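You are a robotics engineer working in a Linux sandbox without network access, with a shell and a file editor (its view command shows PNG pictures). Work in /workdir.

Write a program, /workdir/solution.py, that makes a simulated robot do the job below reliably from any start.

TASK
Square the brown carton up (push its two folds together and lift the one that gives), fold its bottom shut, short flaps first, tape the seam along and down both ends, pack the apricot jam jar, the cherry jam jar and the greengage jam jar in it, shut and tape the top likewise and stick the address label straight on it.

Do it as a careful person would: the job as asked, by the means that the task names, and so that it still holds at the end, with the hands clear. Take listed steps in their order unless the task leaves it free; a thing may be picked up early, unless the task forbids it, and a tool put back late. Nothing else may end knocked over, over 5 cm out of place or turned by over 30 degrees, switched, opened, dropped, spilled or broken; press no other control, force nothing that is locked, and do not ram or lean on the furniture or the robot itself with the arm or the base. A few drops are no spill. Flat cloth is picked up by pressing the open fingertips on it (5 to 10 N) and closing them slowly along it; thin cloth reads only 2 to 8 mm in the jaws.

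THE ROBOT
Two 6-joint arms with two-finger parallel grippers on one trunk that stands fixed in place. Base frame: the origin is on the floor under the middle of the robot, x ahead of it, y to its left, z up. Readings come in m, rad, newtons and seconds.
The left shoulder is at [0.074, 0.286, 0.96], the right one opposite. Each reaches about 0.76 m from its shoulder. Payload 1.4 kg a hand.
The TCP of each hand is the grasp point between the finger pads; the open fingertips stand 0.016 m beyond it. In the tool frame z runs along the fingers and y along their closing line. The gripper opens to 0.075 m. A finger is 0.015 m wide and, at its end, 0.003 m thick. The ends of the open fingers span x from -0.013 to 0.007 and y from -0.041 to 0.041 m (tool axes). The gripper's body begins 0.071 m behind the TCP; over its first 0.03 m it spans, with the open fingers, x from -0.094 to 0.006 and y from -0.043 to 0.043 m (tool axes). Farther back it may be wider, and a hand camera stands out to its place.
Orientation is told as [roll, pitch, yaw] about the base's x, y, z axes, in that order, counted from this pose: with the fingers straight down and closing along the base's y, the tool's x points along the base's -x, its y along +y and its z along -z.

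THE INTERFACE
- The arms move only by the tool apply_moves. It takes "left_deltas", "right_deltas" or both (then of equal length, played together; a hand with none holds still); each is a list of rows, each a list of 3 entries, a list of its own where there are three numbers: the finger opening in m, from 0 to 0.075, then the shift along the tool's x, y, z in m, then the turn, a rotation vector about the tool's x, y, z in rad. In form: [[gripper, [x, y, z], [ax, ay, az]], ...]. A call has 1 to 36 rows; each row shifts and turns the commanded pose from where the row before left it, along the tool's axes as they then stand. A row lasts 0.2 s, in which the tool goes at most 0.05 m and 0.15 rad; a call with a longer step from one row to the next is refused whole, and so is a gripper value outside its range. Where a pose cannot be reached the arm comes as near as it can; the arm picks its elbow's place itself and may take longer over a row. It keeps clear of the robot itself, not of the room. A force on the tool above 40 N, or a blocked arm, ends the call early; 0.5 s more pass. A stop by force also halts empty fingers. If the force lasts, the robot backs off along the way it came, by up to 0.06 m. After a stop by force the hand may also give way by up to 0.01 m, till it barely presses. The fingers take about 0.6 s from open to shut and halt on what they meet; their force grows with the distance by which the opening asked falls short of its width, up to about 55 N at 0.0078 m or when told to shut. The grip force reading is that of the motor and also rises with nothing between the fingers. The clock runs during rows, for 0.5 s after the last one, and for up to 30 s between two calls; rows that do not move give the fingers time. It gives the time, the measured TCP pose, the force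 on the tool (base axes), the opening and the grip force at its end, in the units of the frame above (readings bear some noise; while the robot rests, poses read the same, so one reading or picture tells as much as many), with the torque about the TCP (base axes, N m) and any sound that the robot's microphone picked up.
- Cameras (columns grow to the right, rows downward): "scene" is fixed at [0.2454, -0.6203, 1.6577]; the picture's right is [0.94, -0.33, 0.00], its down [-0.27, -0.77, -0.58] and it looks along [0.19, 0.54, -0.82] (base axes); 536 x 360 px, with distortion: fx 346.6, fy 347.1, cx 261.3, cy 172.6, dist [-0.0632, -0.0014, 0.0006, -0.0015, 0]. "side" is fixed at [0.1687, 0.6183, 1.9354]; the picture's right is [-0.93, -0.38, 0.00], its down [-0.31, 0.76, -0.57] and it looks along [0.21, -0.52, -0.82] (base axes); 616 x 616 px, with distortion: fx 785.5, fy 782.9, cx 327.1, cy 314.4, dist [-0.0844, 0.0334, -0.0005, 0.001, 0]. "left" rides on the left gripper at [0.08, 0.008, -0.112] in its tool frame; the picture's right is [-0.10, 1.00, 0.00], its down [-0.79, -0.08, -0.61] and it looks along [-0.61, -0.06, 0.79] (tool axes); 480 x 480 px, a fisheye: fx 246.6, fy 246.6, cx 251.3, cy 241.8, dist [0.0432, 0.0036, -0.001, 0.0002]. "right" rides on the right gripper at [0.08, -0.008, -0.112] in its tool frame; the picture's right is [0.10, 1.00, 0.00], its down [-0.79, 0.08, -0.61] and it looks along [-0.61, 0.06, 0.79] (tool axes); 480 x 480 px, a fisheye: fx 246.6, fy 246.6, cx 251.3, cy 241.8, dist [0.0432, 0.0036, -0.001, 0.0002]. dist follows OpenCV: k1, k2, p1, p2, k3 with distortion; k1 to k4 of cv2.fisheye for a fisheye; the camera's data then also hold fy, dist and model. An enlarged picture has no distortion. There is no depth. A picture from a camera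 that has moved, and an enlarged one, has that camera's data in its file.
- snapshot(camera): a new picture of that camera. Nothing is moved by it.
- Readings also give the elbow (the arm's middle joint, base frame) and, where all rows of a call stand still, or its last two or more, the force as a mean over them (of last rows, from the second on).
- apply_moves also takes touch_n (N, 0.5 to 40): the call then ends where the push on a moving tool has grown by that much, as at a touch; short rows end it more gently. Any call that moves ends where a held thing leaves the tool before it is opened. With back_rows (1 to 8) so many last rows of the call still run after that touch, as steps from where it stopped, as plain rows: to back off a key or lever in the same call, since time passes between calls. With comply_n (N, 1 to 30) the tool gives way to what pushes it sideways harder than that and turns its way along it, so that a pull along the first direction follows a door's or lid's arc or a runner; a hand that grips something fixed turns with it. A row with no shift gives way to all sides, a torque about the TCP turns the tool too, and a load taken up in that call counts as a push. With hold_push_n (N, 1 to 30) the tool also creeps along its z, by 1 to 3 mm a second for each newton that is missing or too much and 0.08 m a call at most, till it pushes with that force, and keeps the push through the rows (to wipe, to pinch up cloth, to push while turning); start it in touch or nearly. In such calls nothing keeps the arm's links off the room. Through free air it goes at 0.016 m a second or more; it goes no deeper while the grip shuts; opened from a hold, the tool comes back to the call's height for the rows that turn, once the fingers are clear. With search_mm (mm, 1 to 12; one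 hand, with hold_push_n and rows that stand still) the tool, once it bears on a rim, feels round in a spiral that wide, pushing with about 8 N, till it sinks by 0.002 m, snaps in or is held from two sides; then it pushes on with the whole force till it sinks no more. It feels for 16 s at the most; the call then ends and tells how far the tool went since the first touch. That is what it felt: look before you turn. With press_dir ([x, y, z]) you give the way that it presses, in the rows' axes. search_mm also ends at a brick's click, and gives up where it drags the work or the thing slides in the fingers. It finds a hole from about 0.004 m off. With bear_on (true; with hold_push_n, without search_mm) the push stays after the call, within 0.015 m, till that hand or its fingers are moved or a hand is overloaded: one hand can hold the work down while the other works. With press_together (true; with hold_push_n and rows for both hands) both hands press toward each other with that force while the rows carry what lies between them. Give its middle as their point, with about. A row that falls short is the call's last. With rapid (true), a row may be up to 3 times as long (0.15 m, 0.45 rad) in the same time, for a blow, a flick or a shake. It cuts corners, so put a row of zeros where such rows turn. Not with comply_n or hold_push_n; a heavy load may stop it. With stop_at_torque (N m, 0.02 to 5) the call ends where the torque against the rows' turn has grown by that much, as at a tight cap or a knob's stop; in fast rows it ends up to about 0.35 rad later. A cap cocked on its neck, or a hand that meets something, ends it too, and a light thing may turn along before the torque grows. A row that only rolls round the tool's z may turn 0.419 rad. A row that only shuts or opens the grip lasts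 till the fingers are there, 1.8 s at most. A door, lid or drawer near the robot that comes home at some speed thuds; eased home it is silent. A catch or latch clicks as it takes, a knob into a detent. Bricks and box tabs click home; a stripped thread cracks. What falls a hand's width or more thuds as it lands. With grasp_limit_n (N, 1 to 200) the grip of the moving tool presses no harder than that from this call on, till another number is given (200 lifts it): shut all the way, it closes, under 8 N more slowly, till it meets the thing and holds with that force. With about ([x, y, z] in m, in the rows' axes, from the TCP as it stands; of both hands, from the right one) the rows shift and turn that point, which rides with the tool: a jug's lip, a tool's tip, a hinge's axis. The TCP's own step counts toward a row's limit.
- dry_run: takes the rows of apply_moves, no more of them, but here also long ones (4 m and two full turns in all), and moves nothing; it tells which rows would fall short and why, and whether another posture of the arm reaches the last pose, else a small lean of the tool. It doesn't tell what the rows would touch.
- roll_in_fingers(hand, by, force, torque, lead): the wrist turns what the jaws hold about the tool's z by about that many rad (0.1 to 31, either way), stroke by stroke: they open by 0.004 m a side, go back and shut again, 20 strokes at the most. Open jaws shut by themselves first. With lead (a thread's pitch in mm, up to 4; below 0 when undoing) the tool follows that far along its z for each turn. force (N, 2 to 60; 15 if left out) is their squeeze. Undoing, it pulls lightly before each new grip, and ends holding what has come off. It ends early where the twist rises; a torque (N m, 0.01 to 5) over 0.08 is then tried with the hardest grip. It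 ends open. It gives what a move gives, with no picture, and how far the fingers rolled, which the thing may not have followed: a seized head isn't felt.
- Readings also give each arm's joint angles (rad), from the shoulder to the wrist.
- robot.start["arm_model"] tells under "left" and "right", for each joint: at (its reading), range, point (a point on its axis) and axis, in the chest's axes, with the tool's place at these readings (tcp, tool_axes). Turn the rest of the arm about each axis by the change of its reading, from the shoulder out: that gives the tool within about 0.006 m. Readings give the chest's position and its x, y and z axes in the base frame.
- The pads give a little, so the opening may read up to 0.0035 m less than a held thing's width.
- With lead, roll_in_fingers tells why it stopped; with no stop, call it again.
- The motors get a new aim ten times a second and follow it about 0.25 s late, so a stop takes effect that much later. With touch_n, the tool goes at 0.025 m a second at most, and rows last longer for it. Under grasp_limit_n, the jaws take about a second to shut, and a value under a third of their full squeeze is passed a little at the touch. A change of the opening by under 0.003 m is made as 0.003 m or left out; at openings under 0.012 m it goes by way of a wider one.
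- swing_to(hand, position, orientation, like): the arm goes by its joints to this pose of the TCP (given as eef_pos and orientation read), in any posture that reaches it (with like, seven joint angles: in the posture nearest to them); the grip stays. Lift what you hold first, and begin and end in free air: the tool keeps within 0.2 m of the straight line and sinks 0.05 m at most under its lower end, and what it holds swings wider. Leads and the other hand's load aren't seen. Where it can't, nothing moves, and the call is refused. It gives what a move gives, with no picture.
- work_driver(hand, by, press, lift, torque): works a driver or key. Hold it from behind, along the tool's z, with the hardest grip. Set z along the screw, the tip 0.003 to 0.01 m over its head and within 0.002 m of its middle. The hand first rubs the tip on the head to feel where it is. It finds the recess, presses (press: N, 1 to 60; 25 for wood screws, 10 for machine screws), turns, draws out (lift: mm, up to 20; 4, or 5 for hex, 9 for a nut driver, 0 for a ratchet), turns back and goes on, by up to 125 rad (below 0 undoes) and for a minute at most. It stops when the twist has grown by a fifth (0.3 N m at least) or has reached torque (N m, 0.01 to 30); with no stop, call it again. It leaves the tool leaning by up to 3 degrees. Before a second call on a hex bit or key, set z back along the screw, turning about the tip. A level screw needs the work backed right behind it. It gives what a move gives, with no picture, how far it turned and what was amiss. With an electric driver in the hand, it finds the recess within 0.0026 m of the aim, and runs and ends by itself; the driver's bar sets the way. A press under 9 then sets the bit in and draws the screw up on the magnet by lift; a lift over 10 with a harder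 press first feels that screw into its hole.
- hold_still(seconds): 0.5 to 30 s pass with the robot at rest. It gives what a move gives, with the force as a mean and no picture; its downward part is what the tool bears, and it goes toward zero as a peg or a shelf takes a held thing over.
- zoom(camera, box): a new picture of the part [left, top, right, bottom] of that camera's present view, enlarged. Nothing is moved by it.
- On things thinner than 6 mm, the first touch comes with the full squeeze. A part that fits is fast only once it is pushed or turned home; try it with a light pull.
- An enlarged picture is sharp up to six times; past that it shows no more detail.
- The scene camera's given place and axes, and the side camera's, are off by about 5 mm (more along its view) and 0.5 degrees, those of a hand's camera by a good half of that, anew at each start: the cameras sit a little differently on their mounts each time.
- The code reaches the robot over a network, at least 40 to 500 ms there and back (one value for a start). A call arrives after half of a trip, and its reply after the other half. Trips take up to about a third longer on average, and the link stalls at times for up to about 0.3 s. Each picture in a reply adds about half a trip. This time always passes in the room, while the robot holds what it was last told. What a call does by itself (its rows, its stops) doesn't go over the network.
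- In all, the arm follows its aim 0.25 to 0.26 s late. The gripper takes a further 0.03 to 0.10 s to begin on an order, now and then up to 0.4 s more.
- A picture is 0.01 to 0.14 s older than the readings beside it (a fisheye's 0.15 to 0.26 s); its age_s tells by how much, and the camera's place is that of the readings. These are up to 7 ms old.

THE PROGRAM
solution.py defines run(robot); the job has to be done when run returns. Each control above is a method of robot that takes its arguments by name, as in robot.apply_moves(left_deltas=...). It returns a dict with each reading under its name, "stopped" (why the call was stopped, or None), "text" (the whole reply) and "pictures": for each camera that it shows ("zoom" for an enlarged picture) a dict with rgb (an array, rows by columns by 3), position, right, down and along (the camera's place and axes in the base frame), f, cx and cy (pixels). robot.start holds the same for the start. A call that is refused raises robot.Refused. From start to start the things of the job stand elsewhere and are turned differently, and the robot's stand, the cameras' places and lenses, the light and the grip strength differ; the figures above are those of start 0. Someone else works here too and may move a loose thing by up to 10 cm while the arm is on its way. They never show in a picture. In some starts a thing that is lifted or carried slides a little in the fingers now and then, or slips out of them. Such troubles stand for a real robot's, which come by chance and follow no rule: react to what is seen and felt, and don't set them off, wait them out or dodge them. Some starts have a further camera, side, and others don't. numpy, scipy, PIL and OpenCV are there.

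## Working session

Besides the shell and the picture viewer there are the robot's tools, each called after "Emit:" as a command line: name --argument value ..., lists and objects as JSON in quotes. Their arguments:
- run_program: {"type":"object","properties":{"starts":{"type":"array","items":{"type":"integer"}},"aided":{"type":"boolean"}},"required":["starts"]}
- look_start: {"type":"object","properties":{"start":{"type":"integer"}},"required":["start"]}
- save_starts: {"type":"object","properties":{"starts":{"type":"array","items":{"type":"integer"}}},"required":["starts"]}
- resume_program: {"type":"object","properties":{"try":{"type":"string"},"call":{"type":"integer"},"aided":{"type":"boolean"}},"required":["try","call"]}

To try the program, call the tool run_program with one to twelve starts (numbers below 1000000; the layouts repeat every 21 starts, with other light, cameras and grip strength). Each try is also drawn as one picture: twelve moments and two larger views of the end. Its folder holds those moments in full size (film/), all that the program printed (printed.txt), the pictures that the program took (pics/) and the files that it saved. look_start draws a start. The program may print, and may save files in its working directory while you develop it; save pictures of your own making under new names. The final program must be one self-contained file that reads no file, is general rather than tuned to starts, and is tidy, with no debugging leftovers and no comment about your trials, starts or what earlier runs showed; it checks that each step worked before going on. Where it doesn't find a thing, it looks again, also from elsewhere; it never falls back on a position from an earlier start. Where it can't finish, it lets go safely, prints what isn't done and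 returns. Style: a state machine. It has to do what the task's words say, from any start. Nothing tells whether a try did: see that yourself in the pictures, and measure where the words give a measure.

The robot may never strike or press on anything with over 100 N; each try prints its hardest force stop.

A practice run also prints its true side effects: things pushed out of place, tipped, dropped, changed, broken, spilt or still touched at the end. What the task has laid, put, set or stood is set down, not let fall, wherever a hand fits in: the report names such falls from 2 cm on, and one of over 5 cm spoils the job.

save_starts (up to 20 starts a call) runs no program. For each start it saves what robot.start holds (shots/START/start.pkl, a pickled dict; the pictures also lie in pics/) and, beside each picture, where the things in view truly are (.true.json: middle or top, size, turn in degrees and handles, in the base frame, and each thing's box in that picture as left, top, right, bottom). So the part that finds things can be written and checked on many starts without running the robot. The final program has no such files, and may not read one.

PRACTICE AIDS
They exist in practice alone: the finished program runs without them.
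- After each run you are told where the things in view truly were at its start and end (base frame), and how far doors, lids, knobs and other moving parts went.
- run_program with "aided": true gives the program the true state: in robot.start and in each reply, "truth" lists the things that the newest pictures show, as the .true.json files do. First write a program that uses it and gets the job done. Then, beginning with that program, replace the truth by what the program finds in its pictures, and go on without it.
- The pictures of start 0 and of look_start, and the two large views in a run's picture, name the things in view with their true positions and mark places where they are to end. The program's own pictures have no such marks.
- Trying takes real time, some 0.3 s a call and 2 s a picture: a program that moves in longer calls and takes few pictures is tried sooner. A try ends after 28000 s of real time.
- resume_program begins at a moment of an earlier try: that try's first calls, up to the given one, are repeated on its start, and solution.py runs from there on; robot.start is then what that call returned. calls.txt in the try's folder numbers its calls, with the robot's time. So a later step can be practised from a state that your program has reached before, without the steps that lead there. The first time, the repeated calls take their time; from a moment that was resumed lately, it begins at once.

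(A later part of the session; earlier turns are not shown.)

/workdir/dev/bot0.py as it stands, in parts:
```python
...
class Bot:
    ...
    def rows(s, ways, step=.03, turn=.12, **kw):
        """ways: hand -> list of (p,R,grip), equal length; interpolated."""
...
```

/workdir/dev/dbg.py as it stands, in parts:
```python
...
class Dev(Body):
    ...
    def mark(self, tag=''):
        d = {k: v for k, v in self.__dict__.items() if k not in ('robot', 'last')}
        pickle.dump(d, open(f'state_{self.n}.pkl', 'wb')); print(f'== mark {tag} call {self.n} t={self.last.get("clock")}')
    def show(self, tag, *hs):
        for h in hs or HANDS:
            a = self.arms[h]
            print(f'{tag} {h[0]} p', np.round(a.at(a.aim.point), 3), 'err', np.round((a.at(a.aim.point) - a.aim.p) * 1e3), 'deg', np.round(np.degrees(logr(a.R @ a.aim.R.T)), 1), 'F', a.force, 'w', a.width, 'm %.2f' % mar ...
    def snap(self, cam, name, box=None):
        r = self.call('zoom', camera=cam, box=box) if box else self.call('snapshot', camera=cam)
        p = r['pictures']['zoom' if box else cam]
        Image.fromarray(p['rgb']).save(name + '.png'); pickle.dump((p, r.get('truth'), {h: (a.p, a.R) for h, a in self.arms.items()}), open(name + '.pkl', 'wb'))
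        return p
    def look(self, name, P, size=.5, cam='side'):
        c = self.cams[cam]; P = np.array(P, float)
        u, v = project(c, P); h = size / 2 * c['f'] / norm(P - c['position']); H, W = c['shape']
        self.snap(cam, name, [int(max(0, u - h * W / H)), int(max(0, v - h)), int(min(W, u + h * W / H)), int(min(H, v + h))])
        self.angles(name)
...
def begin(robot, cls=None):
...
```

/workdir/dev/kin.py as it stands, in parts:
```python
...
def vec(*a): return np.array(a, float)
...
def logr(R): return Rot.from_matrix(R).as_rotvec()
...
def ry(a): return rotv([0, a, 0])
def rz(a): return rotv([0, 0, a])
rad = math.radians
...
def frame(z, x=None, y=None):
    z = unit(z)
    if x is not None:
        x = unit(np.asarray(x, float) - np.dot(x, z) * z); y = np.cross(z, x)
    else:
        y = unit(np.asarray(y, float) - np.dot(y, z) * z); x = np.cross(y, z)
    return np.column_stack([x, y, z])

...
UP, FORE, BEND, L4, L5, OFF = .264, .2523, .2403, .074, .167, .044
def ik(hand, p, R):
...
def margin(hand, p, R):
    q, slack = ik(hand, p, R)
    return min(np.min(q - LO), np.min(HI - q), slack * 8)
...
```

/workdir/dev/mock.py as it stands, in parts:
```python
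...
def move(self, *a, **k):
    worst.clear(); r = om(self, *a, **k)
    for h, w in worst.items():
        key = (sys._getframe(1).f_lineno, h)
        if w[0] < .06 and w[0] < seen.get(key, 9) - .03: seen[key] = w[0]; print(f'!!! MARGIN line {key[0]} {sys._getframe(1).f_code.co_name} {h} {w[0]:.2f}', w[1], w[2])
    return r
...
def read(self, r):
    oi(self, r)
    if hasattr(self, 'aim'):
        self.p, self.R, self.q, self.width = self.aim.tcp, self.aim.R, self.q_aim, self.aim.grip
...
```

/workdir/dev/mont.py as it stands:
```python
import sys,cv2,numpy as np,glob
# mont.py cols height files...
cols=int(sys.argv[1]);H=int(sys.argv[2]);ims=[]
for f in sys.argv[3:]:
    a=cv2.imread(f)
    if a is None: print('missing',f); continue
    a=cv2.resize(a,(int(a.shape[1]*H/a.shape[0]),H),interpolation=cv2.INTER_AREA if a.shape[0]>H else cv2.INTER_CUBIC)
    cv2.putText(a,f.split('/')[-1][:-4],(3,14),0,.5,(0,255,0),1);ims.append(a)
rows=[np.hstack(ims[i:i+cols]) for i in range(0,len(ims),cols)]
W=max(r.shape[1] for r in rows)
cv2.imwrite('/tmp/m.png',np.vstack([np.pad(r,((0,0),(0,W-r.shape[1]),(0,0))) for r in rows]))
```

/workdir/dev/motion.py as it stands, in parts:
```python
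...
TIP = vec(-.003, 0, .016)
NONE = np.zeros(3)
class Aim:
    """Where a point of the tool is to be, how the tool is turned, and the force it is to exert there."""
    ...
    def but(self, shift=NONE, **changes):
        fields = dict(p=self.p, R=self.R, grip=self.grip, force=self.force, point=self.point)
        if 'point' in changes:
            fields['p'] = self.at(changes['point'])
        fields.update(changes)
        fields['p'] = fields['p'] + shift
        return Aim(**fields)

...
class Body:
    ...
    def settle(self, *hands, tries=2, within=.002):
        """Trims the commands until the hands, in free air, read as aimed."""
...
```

```bash
cd /workdir/dev; cat dbg.py mk.sh dog.py mock.py e1.py
```

```text
import pickle, json, base64
from PIL import Image
np.set_printoptions(precision=4, suppress=True, linewidth=170)
STATE = None; MOCK = False
class Dev(Body):
    n = 0; T = {}
    def call(self, name, **args):
        r = Body.call(self, name, **args); self.n += 1; self.last = r
        if r.get('truth'): self.T = {t['name'].replace('brown carton ', ''): t for t in r['truth']}
        odd = [l for l in r['text'].split('\n') if not l.startswith(('stop', 'clock', 'left_', 'right_', 'chest', 'left joints', 'right joints', 'picture', 'zoom'))]
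        if name == 'apply_moves' and (odd or r['stopped']): print(f'[{self.n}]', r['stopped'], [o[:200] for o in odd])
        return r
    def mark(self, tag=''):
        d = {k: v for k, v in self.__dict__.items() if k not in ('robot', 'last')}
        pickle.dump(d, open(f'state_{self.n}.pkl', 'wb')); print(f'== mark {tag} call {self.n} t={self.last.get("clock")}')
    def show(self, tag, *hs):
        for h in hs or HANDS:
            a = self.arms[h]
            print(f'{tag} {h[0]} p', np.round(a.at(a.aim.point), 3), 'err', np.round((a.at(a.aim.point) - a.aim.p) * 1e3), 'deg', np.round(np.degrees(logr(a.R @ a.aim.R.T)), 1), 'F', a.force, 'w', a.width, 'm %.2f' % margin(h, a.aim.tcp, a.aim.R))
    def snap(self, cam, name, box=None):
        r = self.call('zoom', camera=cam, box=box) if box else self.call('snapshot', camera=cam)
        p = r['pictures']['zoom' if box else cam]
        Image.fromarray(p['rgb']).save(name + '.png'); pickle.dump((p, r.get('truth'), {h: (a.p, a.R) for h, a in self.arms.items()}), open(name + '.pkl', 'wb'))
        return p
    def look(self, name, P, size=.5, cam='side'):
        c = self.cams[cam]; P = np.array(P, float)
        u, v = project(c, P); h = size / 2 * c['f'] / norm(P - c['position']); H, W = c['shape']
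        self.snap(cam, name, [int(max(0, u - h * W / H)), int(max(0, v - h)), int(min(W, u + h * W / H)), int(min(H, v + h))])
        self.angles(name)
    def angles(self, tag=''):
        c = self.T.get('brown carton', {})
        print(tag, 'A', ' '.join(f"{''.join(w[0] for w in k.split())}={t['now']:.1f}" for k, t in sorted(self.T.items()) if 'now' in t), c.get('centre'), c.get('yaw'), c.get('tilt'))
def begin(robot, cls=None):
    b = (cls or Dev)(robot); b.last = robot.start
    if STATE:
        import io
        class U(pickle.Unpickler):
            def find_class(s, m, n): return globals()[n] if n in globals() and not m.startswith('numpy') else super().find_class(m, n)
        b.__dict__.update(U(io.BytesIO(base64.b64decode(STATE))).load())
    else:
        b.cams = {k: {**{a: v for a, v in p.items() if a != 'rgb'}, 'shape': p['rgb'].shape[:2]} for k, p in robot.start['pictures'].items()}
        b.T = b.T0 = {t['name'].replace('brown carton ', ''): t for t in robot.start.get('truth', [])}
    return b
def box_truth(b, up=1):
    """centre on the table, e (A->B), w (front->back), wall angle; from truth of a standing carton"""
    c = b.T['brown carton']; yaw = rad(c['yaw']); e = vec(math.cos(yaw), math.sin(yaw), 0); w = np.cross(Z, e) * up
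    th = rad(b.T.get('left wall', {}).get('now', 90))
    if MOCK: return vec(.472, -.01, .74), rz(.1) @ -Y, rz(.1) @ X, 90
    p = vec(*c['centre']) + .075 * (-math.cos(th) * -e + math.sin(th) * w); p[2] = .74
    return p, e, w, deg(th)
#!/bin/bash
cd /workdir/dev; (cat "$@"; if [ -n "$RES" ]; then echo "STATE = '$(base64 -w0 /workdir/runs/$RES)'"; fi; sed "s/DOGTIME/${DOG:-600}/g" dog.py) > /workdir/solution.py; python3 -m py_compile /workdir/solution.py && echo ok; date


_run = run
def run(robot):
    import os, signal, threading, traceback
    def bark(*a):
        print('WATCHDOG', flush=True); traceback.print_stack(); raise SystemExit(1)
    try:
        signal.signal(signal.SIGALRM, bark); signal.alarm(DOGTIME)
    except Exception as e:
        print('no alarm', e)
    t = threading.Timer(DOGTIME + 30, lambda: os._exit(3)); t.daemon = True; t.start()
    t0 = time.time()
    import sys, types
    if __name__ not in sys.modules or not hasattr(sys.modules[__name__], "Arm"):
        m = sys.modules.get(Arm.__module__) or sys.modules.setdefault(Arm.__module__, types.ModuleType(Arm.__module__))
        m.__dict__.update({k: v for k, v in globals().items() if isinstance(v, type) and v.__module__ == Arm.__module__})
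    try:
        _run(robot)
    finally:
        t.cancel(); print('wall %.0f s' % (time.time() - t0))
"""Runs /workdir/solution.py on an ideal arm with a frozen world: catches python errors and unreachable poses."""
import sys, os, pickle, json, glob, numpy as np, types
start = int(sys.argv[1]) if len(sys.argv) > 1 else 0
os.makedirs('/tmp/mock', exist_ok=True); os.chdir('/tmp/mock')
m = types.ModuleType('solution'); sys.modules['solution'] = m
exec(compile(open('/workdir/solution.py').read(), 'solution.py', 'exec'), m.__dict__)
S = pickle.load(open(f'/workdir/shots/{start}/start.pkl', 'rb')); T = {}
for f in glob.glob(f'/workdir/shots/{start}/pics/*.true.json'):
    for t in json.load(open(f))['things']: T[t['name']] = t
T.setdefault('red tape gun', {'name': 'red tape gun', 'centre': [.67, -.344, .769], 'yaw': -90., 'handles': [[.653, -.251, .769]]})
S['truth'] = list(T.values())
worst = {}; seen = {}
m.MOCK = True
oc = m.Arm.command
def cmd(self, aim):
    mg = m.margin(self.hand, aim.tcp, aim.R)
    if mg < worst.get(self.hand, (9,))[0]: worst[self.hand] = (mg, np.round(m.ik(self.hand, aim.tcp, aim.R)[0], 2), np.round(aim.tcp, 3))
    return oc(self, aim)
m.Arm.command = cmd
om = m.Body.move
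def move(self, *a, **k):
    worst.clear(); r = om(self, *a, **k)
    for h, w in worst.items():
        key = (sys._getframe(1).f_lineno, h)
        if w[0] < .06 and w[0] < seen.get(key, 9) - .03: seen[key] = w[0]; print(f'!!! MARGIN line {key[0]} {sys._getframe(1).f_code.co_name} {h} {w[0]:.2f}', w[1], w[2])
    return r
m.Body.move = move
oi = m.Arm.read
def read(self, r):
    oi(self, r)
    if hasattr(self, 'aim'):
        self.p, self.R, self.q, self.width = self.aim.tcp, self.aim.R, self.q_aim, self.aim.grip
m.Arm.read = read
m.Dev.show = m.Dev.angles = lambda *a, **k: None
class R:
    start = S; t = 0
    class Refused(Exception): pass
    def rep(s, **k): return {**S, 'text': 'clock', 'clock': round(R.t, 1), **k}
    def apply_moves(s, **k):
        for h in m.HANDS:
            for g, d, w in k.get(h + '_deltas', []): assert np.linalg.norm(d) <= .05 and np.linalg.norm(w) <= .15 and 0 <= g <= .075
        R.t += .7 + .2 * max(len(k.get(h + '_deltas', [])) for h in m.HANDS); return s.rep()
    def zoom(s, camera, box): return s.rep(pictures={'zoom': S['pictures'][camera]})
    def __getattr__(s, n): return lambda **k: s.rep()
m.run(R()); print('sim time', R.t)
def run(robot):
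    b = begin(robot)
    print(b.T['address label'], b.T['label feeder'])
    L = vec(*b.T['address label']['centre'])
    b.move(left=Aim(vec(.30, .52, .86), frame(vec(.55, -.7, -.45), x=Z), .06, by_joints=True)); b.snap('left', 'a0')
    b.look('a1', L, .2); b.look('a2', L, .2, 'scene')
    b.look('a3', vec(.8, -.0, .85), .35); b.look('a4', vec(.8, -.05, .85), .45, 'scene')
    b.move(left=Aim(vec(.32, .50, .80), frame(vec(.5, -.85, -.15), x=Z), .06)); b.snap('left', 'a5')
    for h, p, R in [('right', (x, y, z), frame(rz(rad(az)) @ X, x=-Z)) for az in (70,) for z in (1.0, .93) for x in (.26, .22, .18) for y in (.08, .02)]:
        a = b.arms[h]; p = vec(*p); R = R @ rz(-rad(50))
        way = [(vec(.42, -.05, 1.05), R), (p, R)]; rows = []; p0, R0 = a.sent
        for p1, R1 in way: rows.append([.05, (R0.T @ (p1 - p0)).tolist(), logr(R0.T @ R1).tolist()]); p0, R0 = p1, R1
        print(p, np.round(p - OFF*R[:, 0] - L5*R[:, 2], 3), '%.2f' % margin(h, p, R), robot.dry_run(right_deltas=rows)['text'][:200].replace('\n', ' | '))
```

```bash
cd /workdir/dev; for f in e_wedge e_door e_stand e_short e_over e_long e_gun; do echo "### $f"; cat $f.py; done; echo '### 052'; sed -n '/^def run/,/^STATE/p' /workdir/runs/052_start0/solution.py | cut -c1-260 | head -40
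```

```text
### e_wedge
def run(robot):
    b = begin(robot); T = b.T
    def geo():
        T = b.T; c = vec(*T['brown carton']['centre']); yaw = rad(T['brown carton']['yaw']); c[2] = .74
        e = vec(math.cos(yaw), math.sin(yaw), 0); Q = rz(yaw + math.pi/2)
        return c - e*.105, e, -Q @ X, Q
    A, e, n, Q = geo()
    P = lambda s, d, z: A + e*s + n*d + Z*z
    g = .06
    RR = lambda t: Q @ rz(.3) @ ry(-t) @ rz(-math.pi/2) @ DOWN
    RL = lambda t: Q @ rz(-.45) @ ry(-t) @ rz(-.9) @ DOWN
    z0 = [0, 0]
    R = lambda d, z, f=NONE, t=.95, s=.235: Aim(P(s, d, z + z0[1]), RR(t), g, f, vec(-.003, -g/2-.003, .016))
    L = lambda z, f=NONE: Aim(P(.14, -.145, z), RL(.85), 0, f, vec(.003, 0, .016))
    b.move(left=[L(.12).but(n*.05, by_joints=True), L(.04)], right=[R(.145, .15).but(by_joints=True), R(.145, .025)]); b.show('above')
    b.move(left=L(0, -Z*7), right=R(.145, -.003, -Z*1), speed=.05); b.show('down'); b.angles()
    z0[1] = b.right.at(b.right.aim.point)[2] - .74
    b.move(right=R(.14, .004), speed=.04); b.show('hover', 'right')
    u = unit(-n - e*.35)
    b.move(right=R(.108, .003, u*2), left=L(0, -Z*7 - u*2), speed=.04); b.show('in'); b.angles()
    b.mark()
    b.move(right=[R(.108, .025, u*2 + Z*.5, t=1.05), R(.10, .07, u*2 + Z*.5, t=1.2)], speed=.04); b.show('up'); b.angles()
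    b.snap('right', 'a0')
    b.move(right=R(.08, .065, u*3 + Z*1, t=1.2, s=.225), left=L(0, -Z*7 - u*3), speed=.04); b.show('in'); b.angles()
    b.move(right=R(.055, .06, u*4 + Z*1, t=1.2, s=.215), left=L(0, -Z*7 - u*4), speed=.04); b.show('in'); b.angles()
    b.snap('right', 'a1'); b.look('a2', P(.2, .05, .03), .4); b.mark()
### e_door
def run(robot):
    b = begin(robot)
    b.move(left=b.left.aim.but(vec(-.03, .06, .1)), right=b.right.aim.but(point=TIP, grip=0), speed=.1, rest=3); b.show('grip'); b.angles()
    def axes(tilt): 
        Q = rz(.4) @ ry(math.pi/2 - tilt); return Q, Q @ -Y, Q @ -X, Q @ Z
    RH = rz(.3) @ ry(-math.pi/2) @ rz(-math.pi/2) @ DOWN
    Q, e, d, w = axes(.45)
    G = Aim(vec(.435, -.03, .995), Q @ RH, 0, point=TIP)
    lft = Aim(vec(.39, .2, 1.03), rz(-1.)  @ ry(-.25) @ DOWN, 0, point=TIP)
    b.move(left=lft.but(vec(0, .1, 0), by_joints=True))
    b.move(right=[Aim(vec(.46, -.05, .93), rz(.2) @ ry(.7) @ RH, 0, point=TIP), G], speed=.12); b.show('V'); b.look('a0', G.p - Z*.1, .5)
    b.mark()
    t = b.T['left wall']; D = vec(*t['pivot']); D += d * (.036 - (D - vec(*t['centre'])) @ d); off = (D - G.p) @ np.column_stack([e, d, w]); print('D', D, off)
    if MOCK: off = vec(-.056, -.04, .01)
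    def L(th, f, gap=.007):
        Q, e, d, w = axes(.45 - .3*min(th, 90)/90)
        g = G.but(vec(-.015, -.04, 0)*min(th, 90)/90, R=Q @ RH)
        D = g.p + np.column_stack([e, d, w]) @ off
        th = rad(th); u, m = -math.cos(th)*e - math.sin(th)*w, math.cos(th)*w - math.sin(th)*e
        c = D + .12*u + gap*m
        return dict(left=Aim(c, frame(-d - .36*m, x=u), 0, -m*f, TIP), right=g.but(point=g.R.T @ (c - g.tcp), force=m*f*.9))
    b.move(left=[L(0, 0, .04)['left'].but(d*.08, R=rz(-1.) @ ry(-.35) @ DOWN), L(0, 0, .04)['left']])
    b.move(**L(2, 1), speed=.05); b.show('touch'); b.angles()
    for th in 20, 40, 60, 80, 100, 115, 125:
        b.move(**L(th, min(6, 2 + th/6)), speed=.08); b.show(f'{th}'); b.angles()
    b.look('a1', G.p - Z*.1, .5); b.mark()
    for th in 105, 90, 75:
        b.move(**L(th, 0), speed=.06); b.angles()
    b.look('a2', G.p - Z*.1, .5); b.mark()
### e_stand
def run(robot):
    b = begin(robot)
    def axes(tilt, yaw): 
        Q = rz(yaw) @ ry(math.pi/2 - tilt); return Q, Q @ -Y, Q @ -X, Q @ Z
    RH = rz(.3) @ ry(-math.pi/2) @ rz(-math.pi/2) @ DOWN
    off = vec(-.056, -.04, .01)
    def L(th, f, gap=.007, yaw=.3, y=.05):
        Q, e, d, w = axes(.45, yaw)
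        g = Aim(vec(.43, y, 1.015), Q @ RH, 0, point=TIP)
        D = g.p + np.column_stack([e, d, w]) @ off
        th = rad(th); u, m = -math.cos(th)*e - math.sin(th)*w, math.cos(th)*w - math.sin(th)*e
        c = D + .12*u + gap*m - d*.02
        return dict(left=Aim(c, frame(-d - 1.1*m, x=u), 0, -m*f, TIP), right=g.but(point=g.R.T @ (c - g.tcp), force=m*f*.9))
    b.move(left=b.left.aim.but(Y*.06)); b.angles()
    b.move(**L(70, 0, .03, y=.02)); b.angles()
    b.move(**L(101, 1.5), speed=.08); b.angles()
    b.move(**L(132, 2), speed=.08, rest=5); b.angles()
    b.move(**L(100, 0), speed=.08); b.angles('back')
    b.move(**L(65, 0, .03), speed=.08); b.angles('back'); b.mark()
    Q = axes(.3, .15)[0]
    b.move(left=b.left.aim.but(vec(0, .12, .04)), right=Aim(vec(.455, .0, .985), Q @ RH, 0, point=TIP), speed=.1); b.look('a0', vec(.45, -.05, .88), .5)
    b.move(right=b.right.aim.but(grip=.05), rest=3); b.angles()
    b.move(right=b.right.aim.but(vec(-.04, -.02, .07)), speed=.08)
    b.move(right=Aim(vec(.38, -.28, 1.0), ry(-.2) @ DOWN, .05, point=TIP, by_joints=True)); b.look('a1', vec(.45, -.05, .88), .5); b.mark()
    c, e, w, th = box_truth(b); print(c, e, th)
    def F(phi, f, gap=.003, rho=.052):
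        out = {}
        for h, o in ('left', -e), ('right', e):
            a = rad(phi); u, m = -o*math.sin(a) + Z*math.cos(a), o*math.cos(a) + Z*math.sin(a)
            out[h] = Aim(c + o*.103 + Z*.168 + u*rho + m*(gap + .003), frame(-Z - .85*o, x=o), .06, -m*f, TIP)
        return out
    b.move(**{h: a.but(by_joints=True) for h, a in F(0, 0, .04).items()}); b.look('a2', vec(.45, -.05, .88), .5)
    for phi, f in (5, 2), (10, 4), (20, 5), (35, 6), (50, 6), (70, 6), (90, 6), (110, 6):
        b.move(**F(phi, f), speed=.06); b.show(f'{phi}'); b.angles()
    b.look('a3', vec(.45, -.05, .88), .5); b.mark()
    b.move(**F(40, 0, .01), speed=.06); b.look('a4', vec(.45, -.05, .88), .5); b.mark()
### e_short
def run(robot):
    b = begin(robot)
    c, e, w, th = box_truth(b); print(c, e, th)
    g = .04
    def F(phi, f, gap=.003, rho=.058):
        out = {}
        for h, o in ('left', -e), ('right', e):
            a = rad(phi); u, m = -o*math.sin(a) + Z*math.cos(a), o*math.cos(a) + Z*math.sin(a)
            R = frame(-Z - (.15 + .4*min(phi, 90)/90)*o + .45*w, x=-w); s = np.sign(R[:, 1] @ o)
            out[h] = Aim(c + o*.105 + Z*.168 + u*rho + m*(gap + .003), R, g, -m*f, vec(-.003, s*g/2, .016))
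        return out
    b.move(**{h: [a.but(Z*.04 - X*.02, by_joints=True), a] for h, a in F(0, 0, .015).items()}); b.settle('left', 'right')
    for phi, f in (2, .5), (6, 1.5), (9, 2), (12, 2.5), (16, 3), (22, 3), (30, 3), (45, 3), (70, 3), (90, 3), (110, 3):
        b.move(**F(phi, f), speed=.06); b.show(f'{phi}'); b.angles()
        if phi in (6, 30): b.look(f'a{phi}', c + Z*.14, .5)
        if not MOCK and b.T['left wall']['now'] < 55: break
    b.look('a3', c + Z*.14, .5); b.mark()
    b.move(**F(0, 0, .01), speed=.06); b.look('a4', c + Z*.14, .5); b.mark()
### e_over
def run(robot):
    b = begin(robot)
    c, e, w, th = box_truth(b); print(c, e, th)
    def F(din, h, f=0):
        out = {}
        for hand, o in ('left', -e), ('right', e):
            m = unit(Z*din - o*h)
            out[hand] = Aim(c + o*(.103 - din) + Z*(.168 + h), frame(-Z - .42*o + .15*w, x=o), 0, m*-f if h > 0 else (o*-h - Z*din)/math.hypot(h, din)*f, TIP)
        return out
    b.move(**{h: a.but(by_joints=True) for h, a in F(.04, .075).items()}); b.angles()
    b.move(**F(.045, 0, 3), speed=.06); b.show('90'); b.angles()
    b.move(**F(.04, -.03, 4), speed=.06); b.show('127'); b.angles()
    b.move(**F(.045, .06), speed=.06); b.angles('free')
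    b.move(**F(.04, -.03, 4), speed=.06); b.call('hold_still', seconds=8); b.angles()
    b.move(**F(.045, .06), speed=.06); b.angles('free')
    b.move(**F(.04, -.03, 4), speed=.06)
    b.move(**F(.032, -.05, 5), speed=.06); b.show('147'); b.look('a0', c + Z*.14, .5)
    b.move(**F(.045, .06), speed=.06); b.angles('free')
    b.call('hold_still', seconds=8); b.look('a1', c + Z*.14, .5); b.mark()
### e_long
def run(robot):
    b = begin(robot)
    c, e, w, th = box_truth(b); print(c, e, th)
    g = .035
    def F(phi, f, gap=.003, rho=.058):
        out = {}
        for h, o, side in ('left', w, -e), ('right', -w, e):
            a = rad(phi); u, m = -o*math.sin(a) + Z*math.cos(a), o*math.cos(a) + Z*math.sin(a)
            k = min(phi, 90)/90
            R = frame(-Z - 1.25*side - o*((-.2 + .2*k) if h == 'left' else .1), x=side - Z); s = np.sign(R[:, 1] @ o)
            out[h] = Aim(c + o*.075 + Z*.172 + side*(.012 + .02*k) + u*rho + m*(gap + .003), R, g, -m*f, vec(.003, s*g/2, .014))
        return out
    b.move(**{h: a.but(Z*.02) for h, a in dict(left=b.left.aim, right=b.right.aim).items()})
    b.move(**{h: [a.but(Z*.04, by_joints=True), a] for h, a in F(0, 0, .015).items()}); b.settle('left', 'right')
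    for phi, f in (6, 2), (16, 5), (30, 6), (45, 7), (70, 7), (90, 9):
        b.move(**F(phi, f), speed=.06); b.show(f'{phi}'); b.angles()
        if phi in (6, 45): b.look(f'a{phi}', c + Z*.14, .5)
    b.call('hold_still', seconds=10); b.look('a3', c + Z*.14, .5); b.mark()
    b.move(**F(35, 0, .015), speed=.06); b.look('a4', c + Z*.14, .5); b.mark()
### e_gun
def run(robot):
    b = begin(robot)
    C = vec(.67, -.344, .769); u, v = -Y, -X
    Rg = np.column_stack([u, v, -Z])
    grip = C + u*-.055 + v*.017 - Z*.004
    Rp = ry(-.32) @ Rg
    b.move(right=[Aim(grip + vec(-.06, 0, .12), ry(-.45) @ Rg, .06, by_joints=True), Aim(grip - Rp[:, 2]*.05, Rp, .06)], left=Aim(vec(.40, .16, .9), DOWN, .06, point=TIP, by_joints=True))
    b.settle('right'); b.snap('right', 'a0')
    b.move(right=Aim(grip, Rp, .06), speed=.06); b.show('at', 'right')
    b.move(right=Aim(grip, Rp, 0), rest=5); b.show('shut', 'right'); b.look('a1', C, .45); print(b.T.get('red tape gun')); b.mark()
    b.right.load = (4., vec(.09, -.02, 0))
    b.move(right=Aim(grip + vec(-.05, 0, .10), Rp, 0), speed=.08); r = b.call('hold_still', seconds=1); b.show('up', 'right'); print(r['right_ft_torque'])
    b.look('a2', C + Z*.1, .45); print(b.T.get('red tape gun')); b.mark()
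    ROLL = vec(.1965, .0333, -.004)
    az = .45; m = rz(az) @ Y
    def G(p, lean, f=NONE): return Aim(p, rz(az) @ rx(-rad(lean)) @ np.column_stack([-Z, Y, X]), 0, f, ROLL)
    p0 = vec(.55, -.12, .765)
    b.move(right=G(p0 + Z*.10, 20).but(by_joints=True), speed=.12); r = b.call('hold_still', seconds=1); b.show('upright', 'right'); print(r['right_ft_torque'])
    b.look('a3', p0 + Z*.15, .5); print(b.T.get('red tape gun')); b.look('a4', p0 + Z*.15, .5, 'scene'); b.mark()
### 052
def run(robot):
    b = begin(robot)
    c, e, w, th = box_truth(b); print(c, e, th)
    az = math.atan2(e[0], -e[1]); m = -e
    def G(p, lean, f=NONE): return Aim(p + w*.008, rz(az) @ rx(-rad(lean)) @ np.column_stack([-Z, Y, X]), 0, f, ROLL)
    top = c + Z*.174
    p0 = top + e*(.105 + .012) - Z*.055
    hold = b.left.aim
    angles = lambda t='': print('   ', b.T['brown carton']['centre'], b.T['back bottom flap']['now'], b.T['front bottom flap']['now'])
    def go(tag, p, lean, f, **k):
        b.move(right=G(p, lean, f), left=hold and hold.but(force=hold.force - f*vec(1, 1, 0)), speed=.05, **k); b.show(tag, 'right'); angles()
    go('near', p0 - Z*.02 + e*.004, -10, m*1)
    go('up', p0 + Z*.01, -10, m*6)
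    for z in .024, .036, .048: go('up', p0 + Z*z, -10, m*6)
    go('up', p0 + Z*.062, -5, m*3)
    edge = top + e*.105
    go('top', edge + Z*.012 + m*.02, 0, m*1 - Z*4)
    go('top', edge + Z*.012 + m*.08, 0, -Z*6); b.look('a0', p0, .4, 'scene'); b.mark()
    b.move(left=hold.but(Z*.04 + m*.05, force=NONE), speed=.06); b.move(left=b.left.aim.but(m*.1)); hold = None; angles()
    go('top', edge + Z*.012 + m*.12, 0, -Z*6); b.look('a1', top, .5); b.mark()
    go('lift', edge + Z*.04 + m*.12, 0, NONE); b.look('a2', top, .4, 'scene')
    go('back', edge + Z*.04 + m*.13, -20, NONE); b.look('a3', top, .4, 'scene')
    go('back', edge + Z*.04 + m*.14, -40, NONE); b.look('a4', top, .4, 'scene')
    go('back', edge + Z*.07 + m*.14, -55, NONE); b.look('a5', top, .4, 'scene')
STATE = 'gASVRioAAAAAAAB9lCiMBGFybXOUfZQojARsZWZ0lIwKPHJ1bl9wYXRoPpSMA0FybZSTlCmBlH2UKIwEaGFuZJRoA4wBcJSMFm51bXB5Ll9jb3JlLm11bHRpYXJyYXmUjAxfcmVjb25zdHJ1Y3SUk5SMBW51bXB5lIwHbmRhcnJheZSTlEsAhZRDAWKUh5RSlChLAUsDhZRoDowFZHR5cGWUk5SMAmY4lImIh5RSlChLA4wBPJROTk5K///
def run(robot):
    import os, signal, threading, traceback
    def bark(*a):
        print('WATCHDOG', flush=True); traceback.print_stack(); raise SystemExit(1)
    try:
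        signal.signal(signal.SIGALRM, bark); signal.alarm(250)
    except Exception as e:
        print('no alarm', e)
    t = threading.Timer(250 + 30, lambda: os._exit(3)); t.daemon = True; t.start()
    t0 = time.time()
    import sys, types
    if __name__ not in sys.modules or not hasattr(sys.modules[__name__], "Arm"):
        m = sys.modules.get(Arm.__module__) or sys.modules.setdefault(Arm.__module__, types.ModuleType(Arm.__module__))
        m.__dict__.update({k: v for k, v in globals().items() if isinstance(v, type) and v.__module__ == Arm.__module__})
    try:
```

View /workdir/start0/pics/000_side.png

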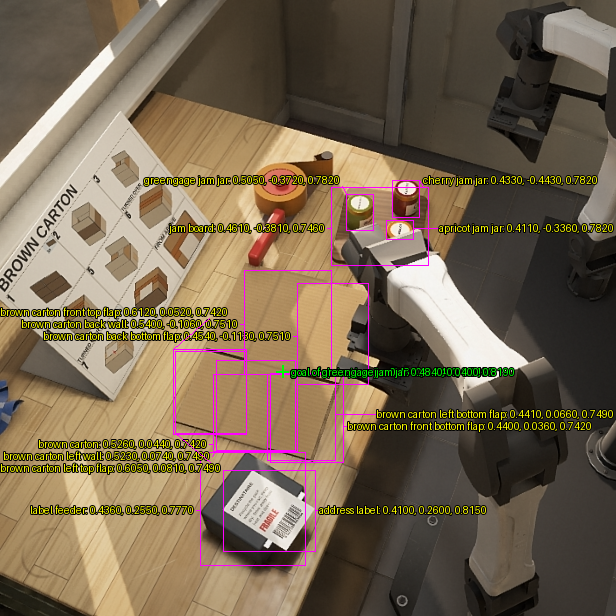

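```bash
cd /workdir/dev; cat > e1.py <<'EOF'
def run(robot):
    b = begin(robot)
    print(b.T['address label'], b.T['label feeder'])
    L = vec(*b.T['address label']['centre'])
    b.move(left=Aim(vec(.30, .52, .86), frame(vec(.55, -.7, -.45), x=Z), .06, by_joints=True)); b.snap('left', 'a0')
    b.look('a1', L, .2); b.look('a2', L, .2, 'scene')
    b.look('a3', vec(.8, -.0, .85), .35); b.look('a4', vec(.8, -.05, .85), .45, 'scene')
    b.move(left=Aim(vec(.36, .40, .83), frame(vec(.25, -.95, -.15), y=Z), .06, by_joints=True)); b.snap('left', 'a5')
    for h, p, R in [('right', (x, y, z), frame(rz(rad(az)) @ X, x=-Z)) for az in (70,) for z in (1.0, .93) for x in (.26, .22, .18) for y in (.08, .02)]:
        a = b.arms[h]; p = vec(*p); R = R @ rz(-rad(50))
        way = [(vec(.42, -.05, 1.05), R), (p, R)]; rows = []; p0, R0 = a.sent
        for p1, R1 in way: rows.append([.05, (R0.T @ (p1 - p0)).tolist(), logr(R0.T @ R1).tolist()]); p0, R0 = p1, R1
        print(p, np.round(p - OFF*R[:, 0] - L5*R[:, 2], 3), '%.2f' % margin(h, p, R), robot.dry_run(right_deltas=rows)['text'][:200].replace('\n', ' | '))
EOF
DOG=200 ./mk.sh kin.py motion.py dbg.py e1.py; timeout 60 python3 mock.py | cut -c1-300
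python3 - <<'EOF'
from kin import *
for name,kw in [('y=Z',dict(y=Z)),('y=-Z',dict(y=-Z))]:
  for az in (0,-20,-40,-60,-80,-100):
    for dn in (0,15,30):
        z=rz(rad(az))@ry(rad(dn))@X
        R=frame(z,**kw); p=vec(.365,.28,.815)
        print(name,az,dn,'%.2f'%margin('left',p,R),np.round(ik('left',p,R)[0],2))
EOF
```

```text
ok
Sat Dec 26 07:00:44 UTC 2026
{'name': 'address label', 'centre': [0.41, 0.26, 0.815], 'size': [0.076, 0.114, 0.0], 'yaw': -100.0, 'tilt': 0, 'foot_top_z': [0.814, 0.816], 'box': [360, 193, 423, 258]} {'name': 'label feeder', 'centre': [0.436, 0.255, 0.777], 'size': [0.12, 0.118, 0.075], 'yaw': -100.0, 'tilt': 0, 'foot_top_z': [
!!! MARGIN line 322 run left -0.15 [-0.86  1.1   1.67  1.68  0.62  1.79] [0.36 0.4  0.83]
[0.26 0.08 1.  ] [ 0.171 -0.065  1.028] 0.38 clock
[0.26 0.02 1.  ] [ 0.171 -0.125  1.028] 0.19 clock
[0.22 0.08 1.  ] [ 0.131 -0.065  1.028] 0.32 clock
[0.22 0.02 1.  ] [ 0.131 -0.125  1.028] 0.13 clock
[0.18 0.08 1.  ] [ 0.091 -0.065  1.028] 0.29 clock
[0.18 0.02 1.  ] [ 0.091 -0.125  1.028] 0.09 clock
[0.26 0.08 0.93] [ 0.171 -0.065  0.958] -0.03 clock
[0.26 0.02 0.93] [ 0.171 -0.125  0.958] -0.17 clock
[0.22 0.08 0.93] [ 0.131 -0.065  0.958] -0.07 clock
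[0.22 0.02 0.93] [ 0.131 -0.125  0.958] -0.23 clock
[0.18 0.08 0.93] [ 0.091 -0.065  0.958] -0.09 clock
[0.18 0.02 0.93] [ 0.091 -0.125  0.958] -0.28 clock
wall 1 s
sim time 8.4
y=Z 0 0 -1.23 [ 0.43  1.57  2.77 -2.77  2.01 -1.57]
y=Z 0 15 -0.78 [ 0.42  1.2   2.98 -2.32  1.97 -1.46]
y=Z 0 30 0.03 [ 0.38  0.55  3.02 -1.45  1.9  -1.37]
y=Z -20 0 -1.36 [ 0.03  1.68  2.79 -2.9   1.25 -1.57]
y=Z -20 15 -0.99 [ 0.04  1.35  3.02 -2.52  1.28 -1.65]
y=Z -20 30 -0.07 [ 0.08  0.62  3.09 -1.6   1.34 -1.71]
y=Z -40 0 -1.19 [-0.35  1.54  2.76 -2.72  0.53 -1.57]
y=Z -40 15 -0.46 [-0.32  1.05  2.99 -2.    0.61 -1.96]
y=Z -40 30 -0.10 [-0.23  0.41  3.   -1.07  0.8  -2.16]
y=Z -60 0 -0.86 [-0.51  1.32  2.65 -2.4   0.01 -1.57]
y=Z -60 15 -0.93 [-0.48  0.58  2.66 -0.25  0.26 -2.99]
y=Z -60 30 -0.85 [-0.4   0.35  2.68 -0.09  0.54 -2.91]
y=Z -80 0 -0.11 [-0.53  1.2   1.87  1.64  0.36  1.57]
y=Z -80 15 -0.15 [-0.51  0.85  2.09  1.09  0.42  2.21]
y=Z -80 30 -0.57 [-0.45  0.58  2.26  0.75  0.59  2.62]
y=Z -100 0 -0.33 [-0.48  1.29  1.56  1.86  0.66  1.57]
y=Z -100 15 0.01 [-0.47  1.04  1.73  1.52  0.69  1.9 ]
y=Z -100 30 -0.14 [-0.43  0.79  1.91  1.22  0.77  2.2 ]
y=-Z 0 0 -1.31 [-0.17  1.64  2.79 -2.85  1.4   1.57]
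y=-Z 0 15 -0.92 [-0.17  1.3   3.   -2.46  1.41  1.53]
y=-Z 0 30 -0.03 [-0.15  0.6   3.07 -1.57  1.44  1.5 ]
y=-Z -20 0 -1.04 [-0.45  1.43  2.72 -2.57  0.77  1.57]
y=-Z -20 15 -0.44 [-0.43  1.    2.91 -1.98  0.83  1.32]
y=-Z -20 30 0.14 [-0.37  0.47  2.92 -1.16  0.97  1.16]
y=-Z -40 0 -0.71 [-0.53  1.25  2.57 -2.24  0.34  1.57]
y=-Z -40 15 0.30 [-0.51  0.74  2.71 -1.23  0.44  0.97]
y=-Z -40 30 0.40 [-0.45  0.43  2.66 -0.56  0.66  0.74]
y=-Z -60 0 -0.43 [-0.51  1.16  2.37 -1.96  0.01  1.57]
y=-Z -60 15 0.23 [-0.5   0.69  2.27  0.07  0.26  0.11]
y=-Z -60 30 0.49 [-0.44  0.54  2.29  0.17  0.53  0.17]
y=-Z -80 0 -0.43 [-0.44  1.35  1.39  1.97  0.27 -1.57]
y=-Z -80 15 0.32 [-0.43  0.99  1.69  1.21  0.36 -0.79]
y=-Z -80 30 0.52 [-0.38  0.75  1.87  0.86  0.56 -0.4 ]
y=-Z -100 0 -0.66 [-0.35  1.5   1.02  2.2   0.52 -1.57]
y=-Z -100 15 -0.18 [-0.34  1.21  1.28  1.72  0.57 -1.14]
y=-Z -100 30 0.19 [-0.3   0.96  1.5   1.34  0.69 -0.8 ]
```

```bash
cd /workdir/dev; python3 - <<'EOF'
s=open('e1.py').read()
s=s.replace("b.move(left=Aim(vec(.36, .40, .83), frame(vec(.25, -.95, -.15), y=Z), .06, by_joints=True)); b.snap('left', 'a5')",
"b.move(left=Aim(vec(.33, .37, .835), frame(rz(rad(-55)) @ ry(rad(18)) @ X, y=-Z), .05, by_joints=True)); b.snap('left', 'a5')")
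open('e1.py','w').write(s)
EOF
DOG=200 ./mk.sh kin.py motion.py dbg.py e1.py; timeout 60 python3 mock.py | grep -E "MARGIN|time|Error"
```

```text
ok
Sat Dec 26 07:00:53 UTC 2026
sim time 8.600000000000001
```

Emit:
run_program --starts '[0]' --aided true

```text
start 0: the program ran to its end; ended at 13 s after 20 calls; force stops 0; side effects: none; picture: runs/058_start0/film.png
truly, at the start (base frame, m): brown carton middle [0.526, 0.044, 0.742], turned -85.0 degrees; apricot jam jar middle [0.411, -0.336, 0.782], turned -78.0 degrees; brown carton inside top [0.484, 0.04, 0.819], turned -85.0 degrees; cherry jam jar middle [0.433, -0.443, 0.782], turned -78.0 degrees; greengage jam jar middle [0.505, -0.372, 0.782], turned -78.0 degrees; address label middle [0.41, 0.26, 0.815], turned -100.0 degrees; brown carton left bottom flap middle [0.441, 0.066, 0.749], turned to 0.0 degrees (shut 90.0, open 0.0); brown carton front bottom flap middle [0.44, 0.036, 0.742], turned to 0.0 degrees (shut 90.0, open 0.0); label feeder middle [0.436, 0.255, 0.777], turned -100.0 degrees; jam board middle [0.461, -0.381, 0.746], turned -78.0 degrees; brown carton back bottom flap middle [0.454, -0.113, 0.751], turned to 0.0 degrees (shut 90.0, open 0.0); brown carton left wall middle [0.523, 0.074, 0.749], turned to 2.0 degrees (shut 90.0, open 0.0); brown carton right bottom flap middle [0.46, -0.143, 0.744], turned to -0.0 degrees (shut 90.0, open 0.0); brown carton back wall middle [0.54, -0.106, 0.751], turned to 178.0 degrees (shut 90.0, open 0.0); brown carton left top flap middle [0.605, 0.081, 0.749], turned to 0.0 degrees (shut 90.0, open 0.0); brown carton front top flap middle [0.612, 0.052, 0.742], turned to 0.0 degrees (shut 90.0, open 0.0)
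truly, at the end (base frame, m): brown carton middle [0.526, 0.044, 0.742], turned -85.0 degrees; apricot jam jar middle [0.411, -0.336, 0.782], turned -78.0 degrees; brown carton inside top [0.484, 0.04, 0.819], turned -85.0 degrees; cherry jam jar middle [0.433, -0.443, 0.782], turned -78.0 degrees; greengage jam jar middle [0.505, -0.372, 0.782], turned -78.0 degrees; address label middle [0.41, 0.26, 0.815], turned -100.0 degrees; label feeder middle [0.436, 0.255, 0.777], turned -100.0 degrees; brown carton left bottom flap middle [0.441, 0.066, 0.749], turned to 0.0 degrees (shut 90.0, open 0.0); jam board middle [0.461, -0.381, 0.746], turned -78.0 degrees; brown carton front bottom flap middle [0.44, 0.036, 0.742], turned to 0.0 degrees (shut 90.0, open 0.0); brown carton left wall middle [0.523, 0.074, 0.749], turned to 2.0 degrees (shut 90.0, open 0.0); brown carton left top flap middle [0.605, 0.081, 0.749], turned to 0.0 degrees (shut 90.0, open 0.0); brown carton front top flap middle [0.612, 0.052, 0.742], turned to 0.0 degrees (shut 90.0, open 0.0)
truly, parts that move: brown carton left bottom flap turns from 90 (shut) to 0 (open) degrees: 0 at the start, 0 to 0 on the way, 0 at the end; brown carton front bottom flap turns from 90 (shut) to 0 (open) degrees: 0 at the start, 0 to 0 on the way, 0 at the end; brown carton back bottom flap turns from 90 (shut) to 0 (open) degrees: 0 at the start, 0 to 0 on the way, 0 at the end; brown carton left wall turns from 90 (shut) to 0 (open) degrees: 2 at the start, 2 to 2 on the way, 2 at the end; brown carton right bottom flap turns from 90 (shut) to 0 (open) degrees: -0 at the start, -0 to -0 on the way, -0 at the end; brown carton back wall turns from 90 (shut) to 0 (open) degrees: 178 at the start, 178 to 178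 on the way, 178 at the end; brown carton left top flap turns from 90 (shut) to 0 (open) degrees: 0 at the start, 0 to 0 on the way, 0 at the end; brown carton front top flap turns from 90 (shut) to 0 (open) degrees: 0 at the start, 0 to 0 on the way, 0 at the end
{'name': 'address label', 'centre': [0.41, 0.26, 0.815], 'size': [0.076, 0.114, 0.0], 'yaw': -100.0, 'tilt': 0, 'foot_top_z': [0.814, 0.816]} {'name': 'label feeder', 'centre': [0.436, 0.255, 0.777], 'size': [0.12, 0.118, 0.075], 'yaw': -100.0, 'tilt': 0, 'foot_top_z': [0.74, 0.815]}
a1 A  [0.526, 0.044, 0.742] -85.0 0
a2 A  [0.526, 0.044, 0.742] -85.0 0
a3 A  [0.526, 0.044, 0.742] -85.0 0
a4 A  [0.526, 0.044, 0.742] -85.0 0
[0.26 0.08 1.  ] [ 0.171 -0.065  1.028] 0.38 every row is in reach
[0.26 0.02 1.  ] [ 0.171 -0.125  1.028] 0.19 every row is in reach
[0.22 0.08 1.  ] [ 0.131 -0.065  1.028] 0.32 every row is in reach
[0.22 0.02 1.  ] [ 0.131 -0.125  1.028] 0.13 every row is in reach
[0.18 0.08 1.  ] [ 0.091 -0.065  1.028] 0.29 every row is in reach
[0.18 0.02 1.  ] [ 0.091 -0.125  1.028] 0.09 every row is in reach
[0.26 0.08 0.93] [ 0.171 -0.065  0.958] -0.03 every row is in reach
[0.26 0.02 0.93] [ 0.171 -0.125  0.958] -0.17 right hand would fall short: row 2 (row 2: joint 4 at its end (1 is at the shoulder); short by 0.023 m and 0.0 rad; no clear posture reaches the last pose from here; it does with the tool turned by [-
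[0.22 0.08 0.93] [ 0.131 -0.065  0.958] -0.07 right hand would fall short: row 2 (row 2: joint 4 at its end (1 is at the shoulder); short by 0.011 m and 0.0 rad; no clear posture reaches the last pose from here; it does with the tool turned by [-
[0.22 0.02 0.93] [ 0.131 -0.125  0.958] -0.23 right hand would fall short: row 2 (row 2: joint 4 at its end (1 is at the shoulder); short by 0.035 m and 0.0 rad; no clear posture reaches the last pose from here; it does with the tool turned by [-
[0.18 0.08 0.93] [ 0.091 -0.065  0.958] -0.09 right hand would fall short: row 2 (row 2: joint 4 at its end (1 is at the shoulder); short by 0.013 m and 0.017 rad; no clear posture reaches the last pose from here; it does with the tool turned by 
[0.18 0.02 0.93] [ 0.091 -0.125  0.958] -0.28 right hand would fall short: row 2 (row 2: joint 3, 4 at its end (1 is at the shoulder); short by 0.041 m and 0.0 rad; no clear posture reaches the last pose from here; it does with the tool turned by
wall 29 s
```

```bash
cd /workdir/runs/058_start0; python3 ../../dev/mont.py 3 480 a0.png a1.png a2.png a5.png a3.png a4.png
```

```text
(no output)
```

View /tmp/m.png

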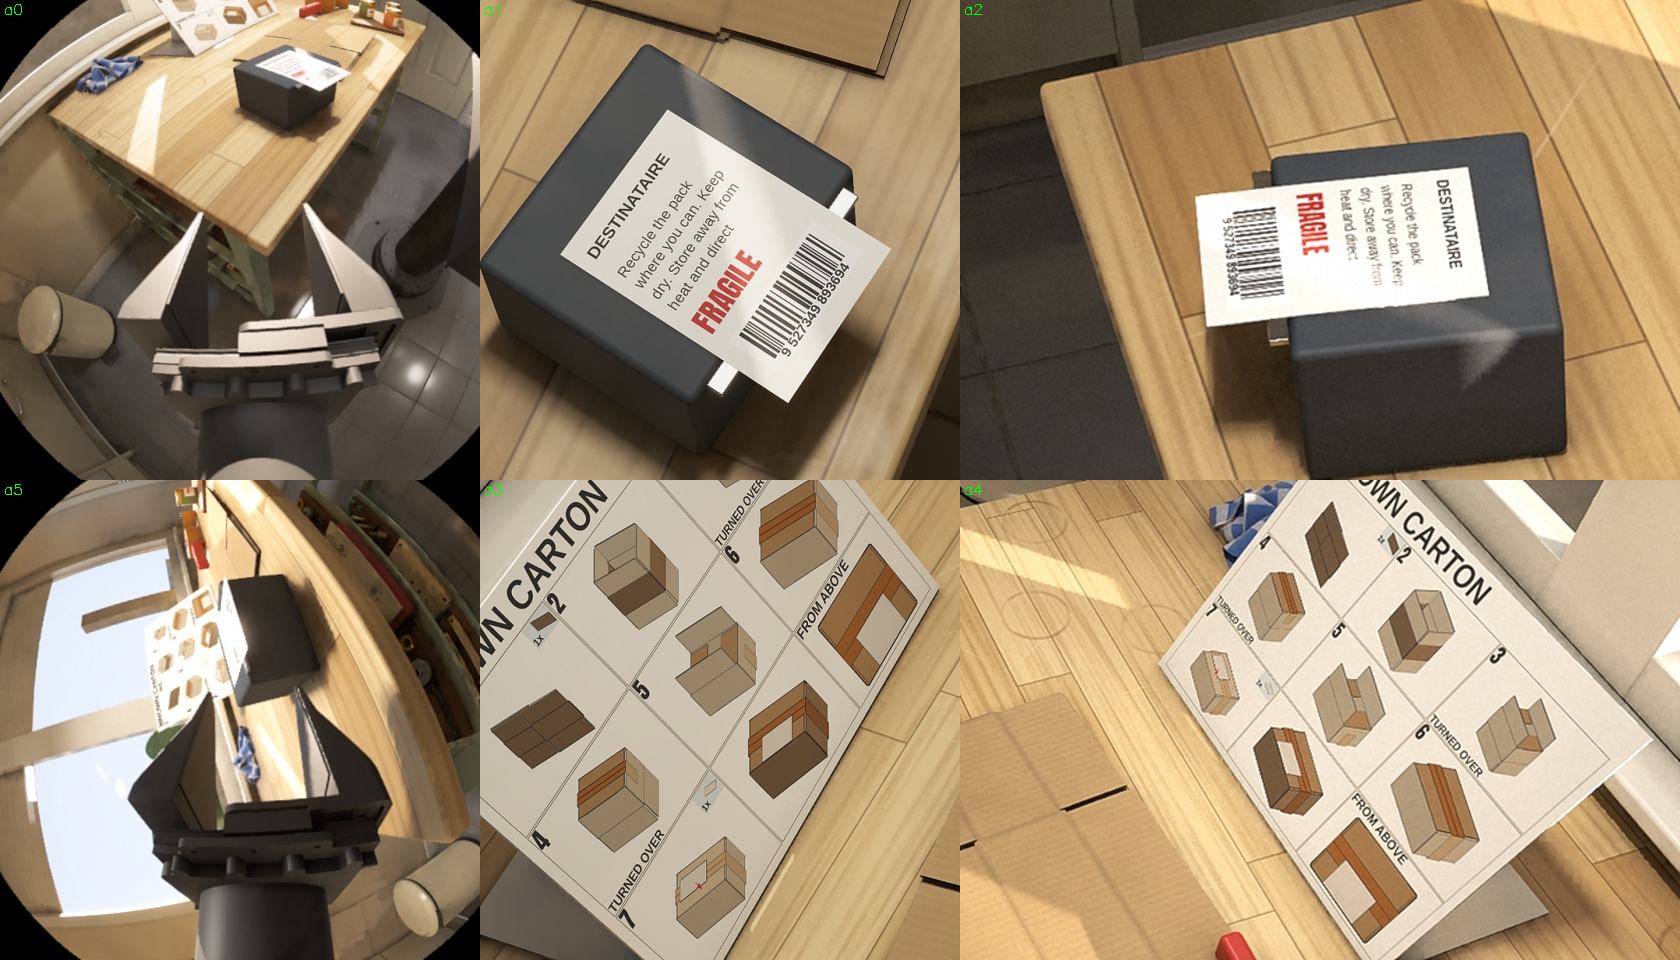

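```bash
cd /workdir/dev; cat > e1.py <<'EOF'
def run(robot):
    b = begin(robot)
    t = b.T['address label']; L = vec(*t['centre']); Q = rz(rad(t['yaw'] + 90)); a, l = Q @ X, Q @ Y
    lab = lambda tag: print('   label', tag, {k: v for k, v in b.T.get('address label', {}).items() if k != 'name'})
    R = frame(Q @ rz(rad(-38)) @ ry(rad(15)) @ X, y=-Z)
    P = L - a*.042 + l*.008
    A = lambda back, g, s=NONE: Aim(P - R[:, 2]*back + s, R, g, point=TIP)
    b.move(left=A(.09, .04, Y*.04 + Z*.03).but(by_joints=True)); b.move(left=A(.04, .04, -Z*.006)); b.settle('left'); b.snap('left', 'a0')
    b.move(left=A(0, .04), speed=.06); b.settle('left'); b.show('at', 'left'); b.look('a1', L, .25, 'scene'); b.snap('left', 'a2')
    b.move(left=A(0, 0), rest=4); b.show('shut', 'left'); lab('shut'); b.mark()
    b.move(left=A(0, 0, Z*.02 - a*.005), speed=.04); b.show('up', 'left'); b.look('a3', L, .25, 'scene'); lab('up')
    b.move(left=A(0, 0, Z*.07 - a*.005), speed=.04); b.show('up', 'left'); b.look('a4', L + Z*.03, .3, 'scene'); lab('up'); b.snap('left', 'a5'); b.mark()
    s = vec(.07, -.24, 0)
    b.move(left=A(0, 0, Z*.07 + s), speed=.1); b.look('a6', L + s + Z*.03, .3, 'scene'); lab('over'); b.mark()
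EOF
DOG=200 ./mk.sh kin.py motion.py dbg.py e1.py; timeout 60 python3 mock.py | grep -E "MARGIN|time|Error"
```

```text
ok
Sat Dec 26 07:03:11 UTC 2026
sim time 16.5
```

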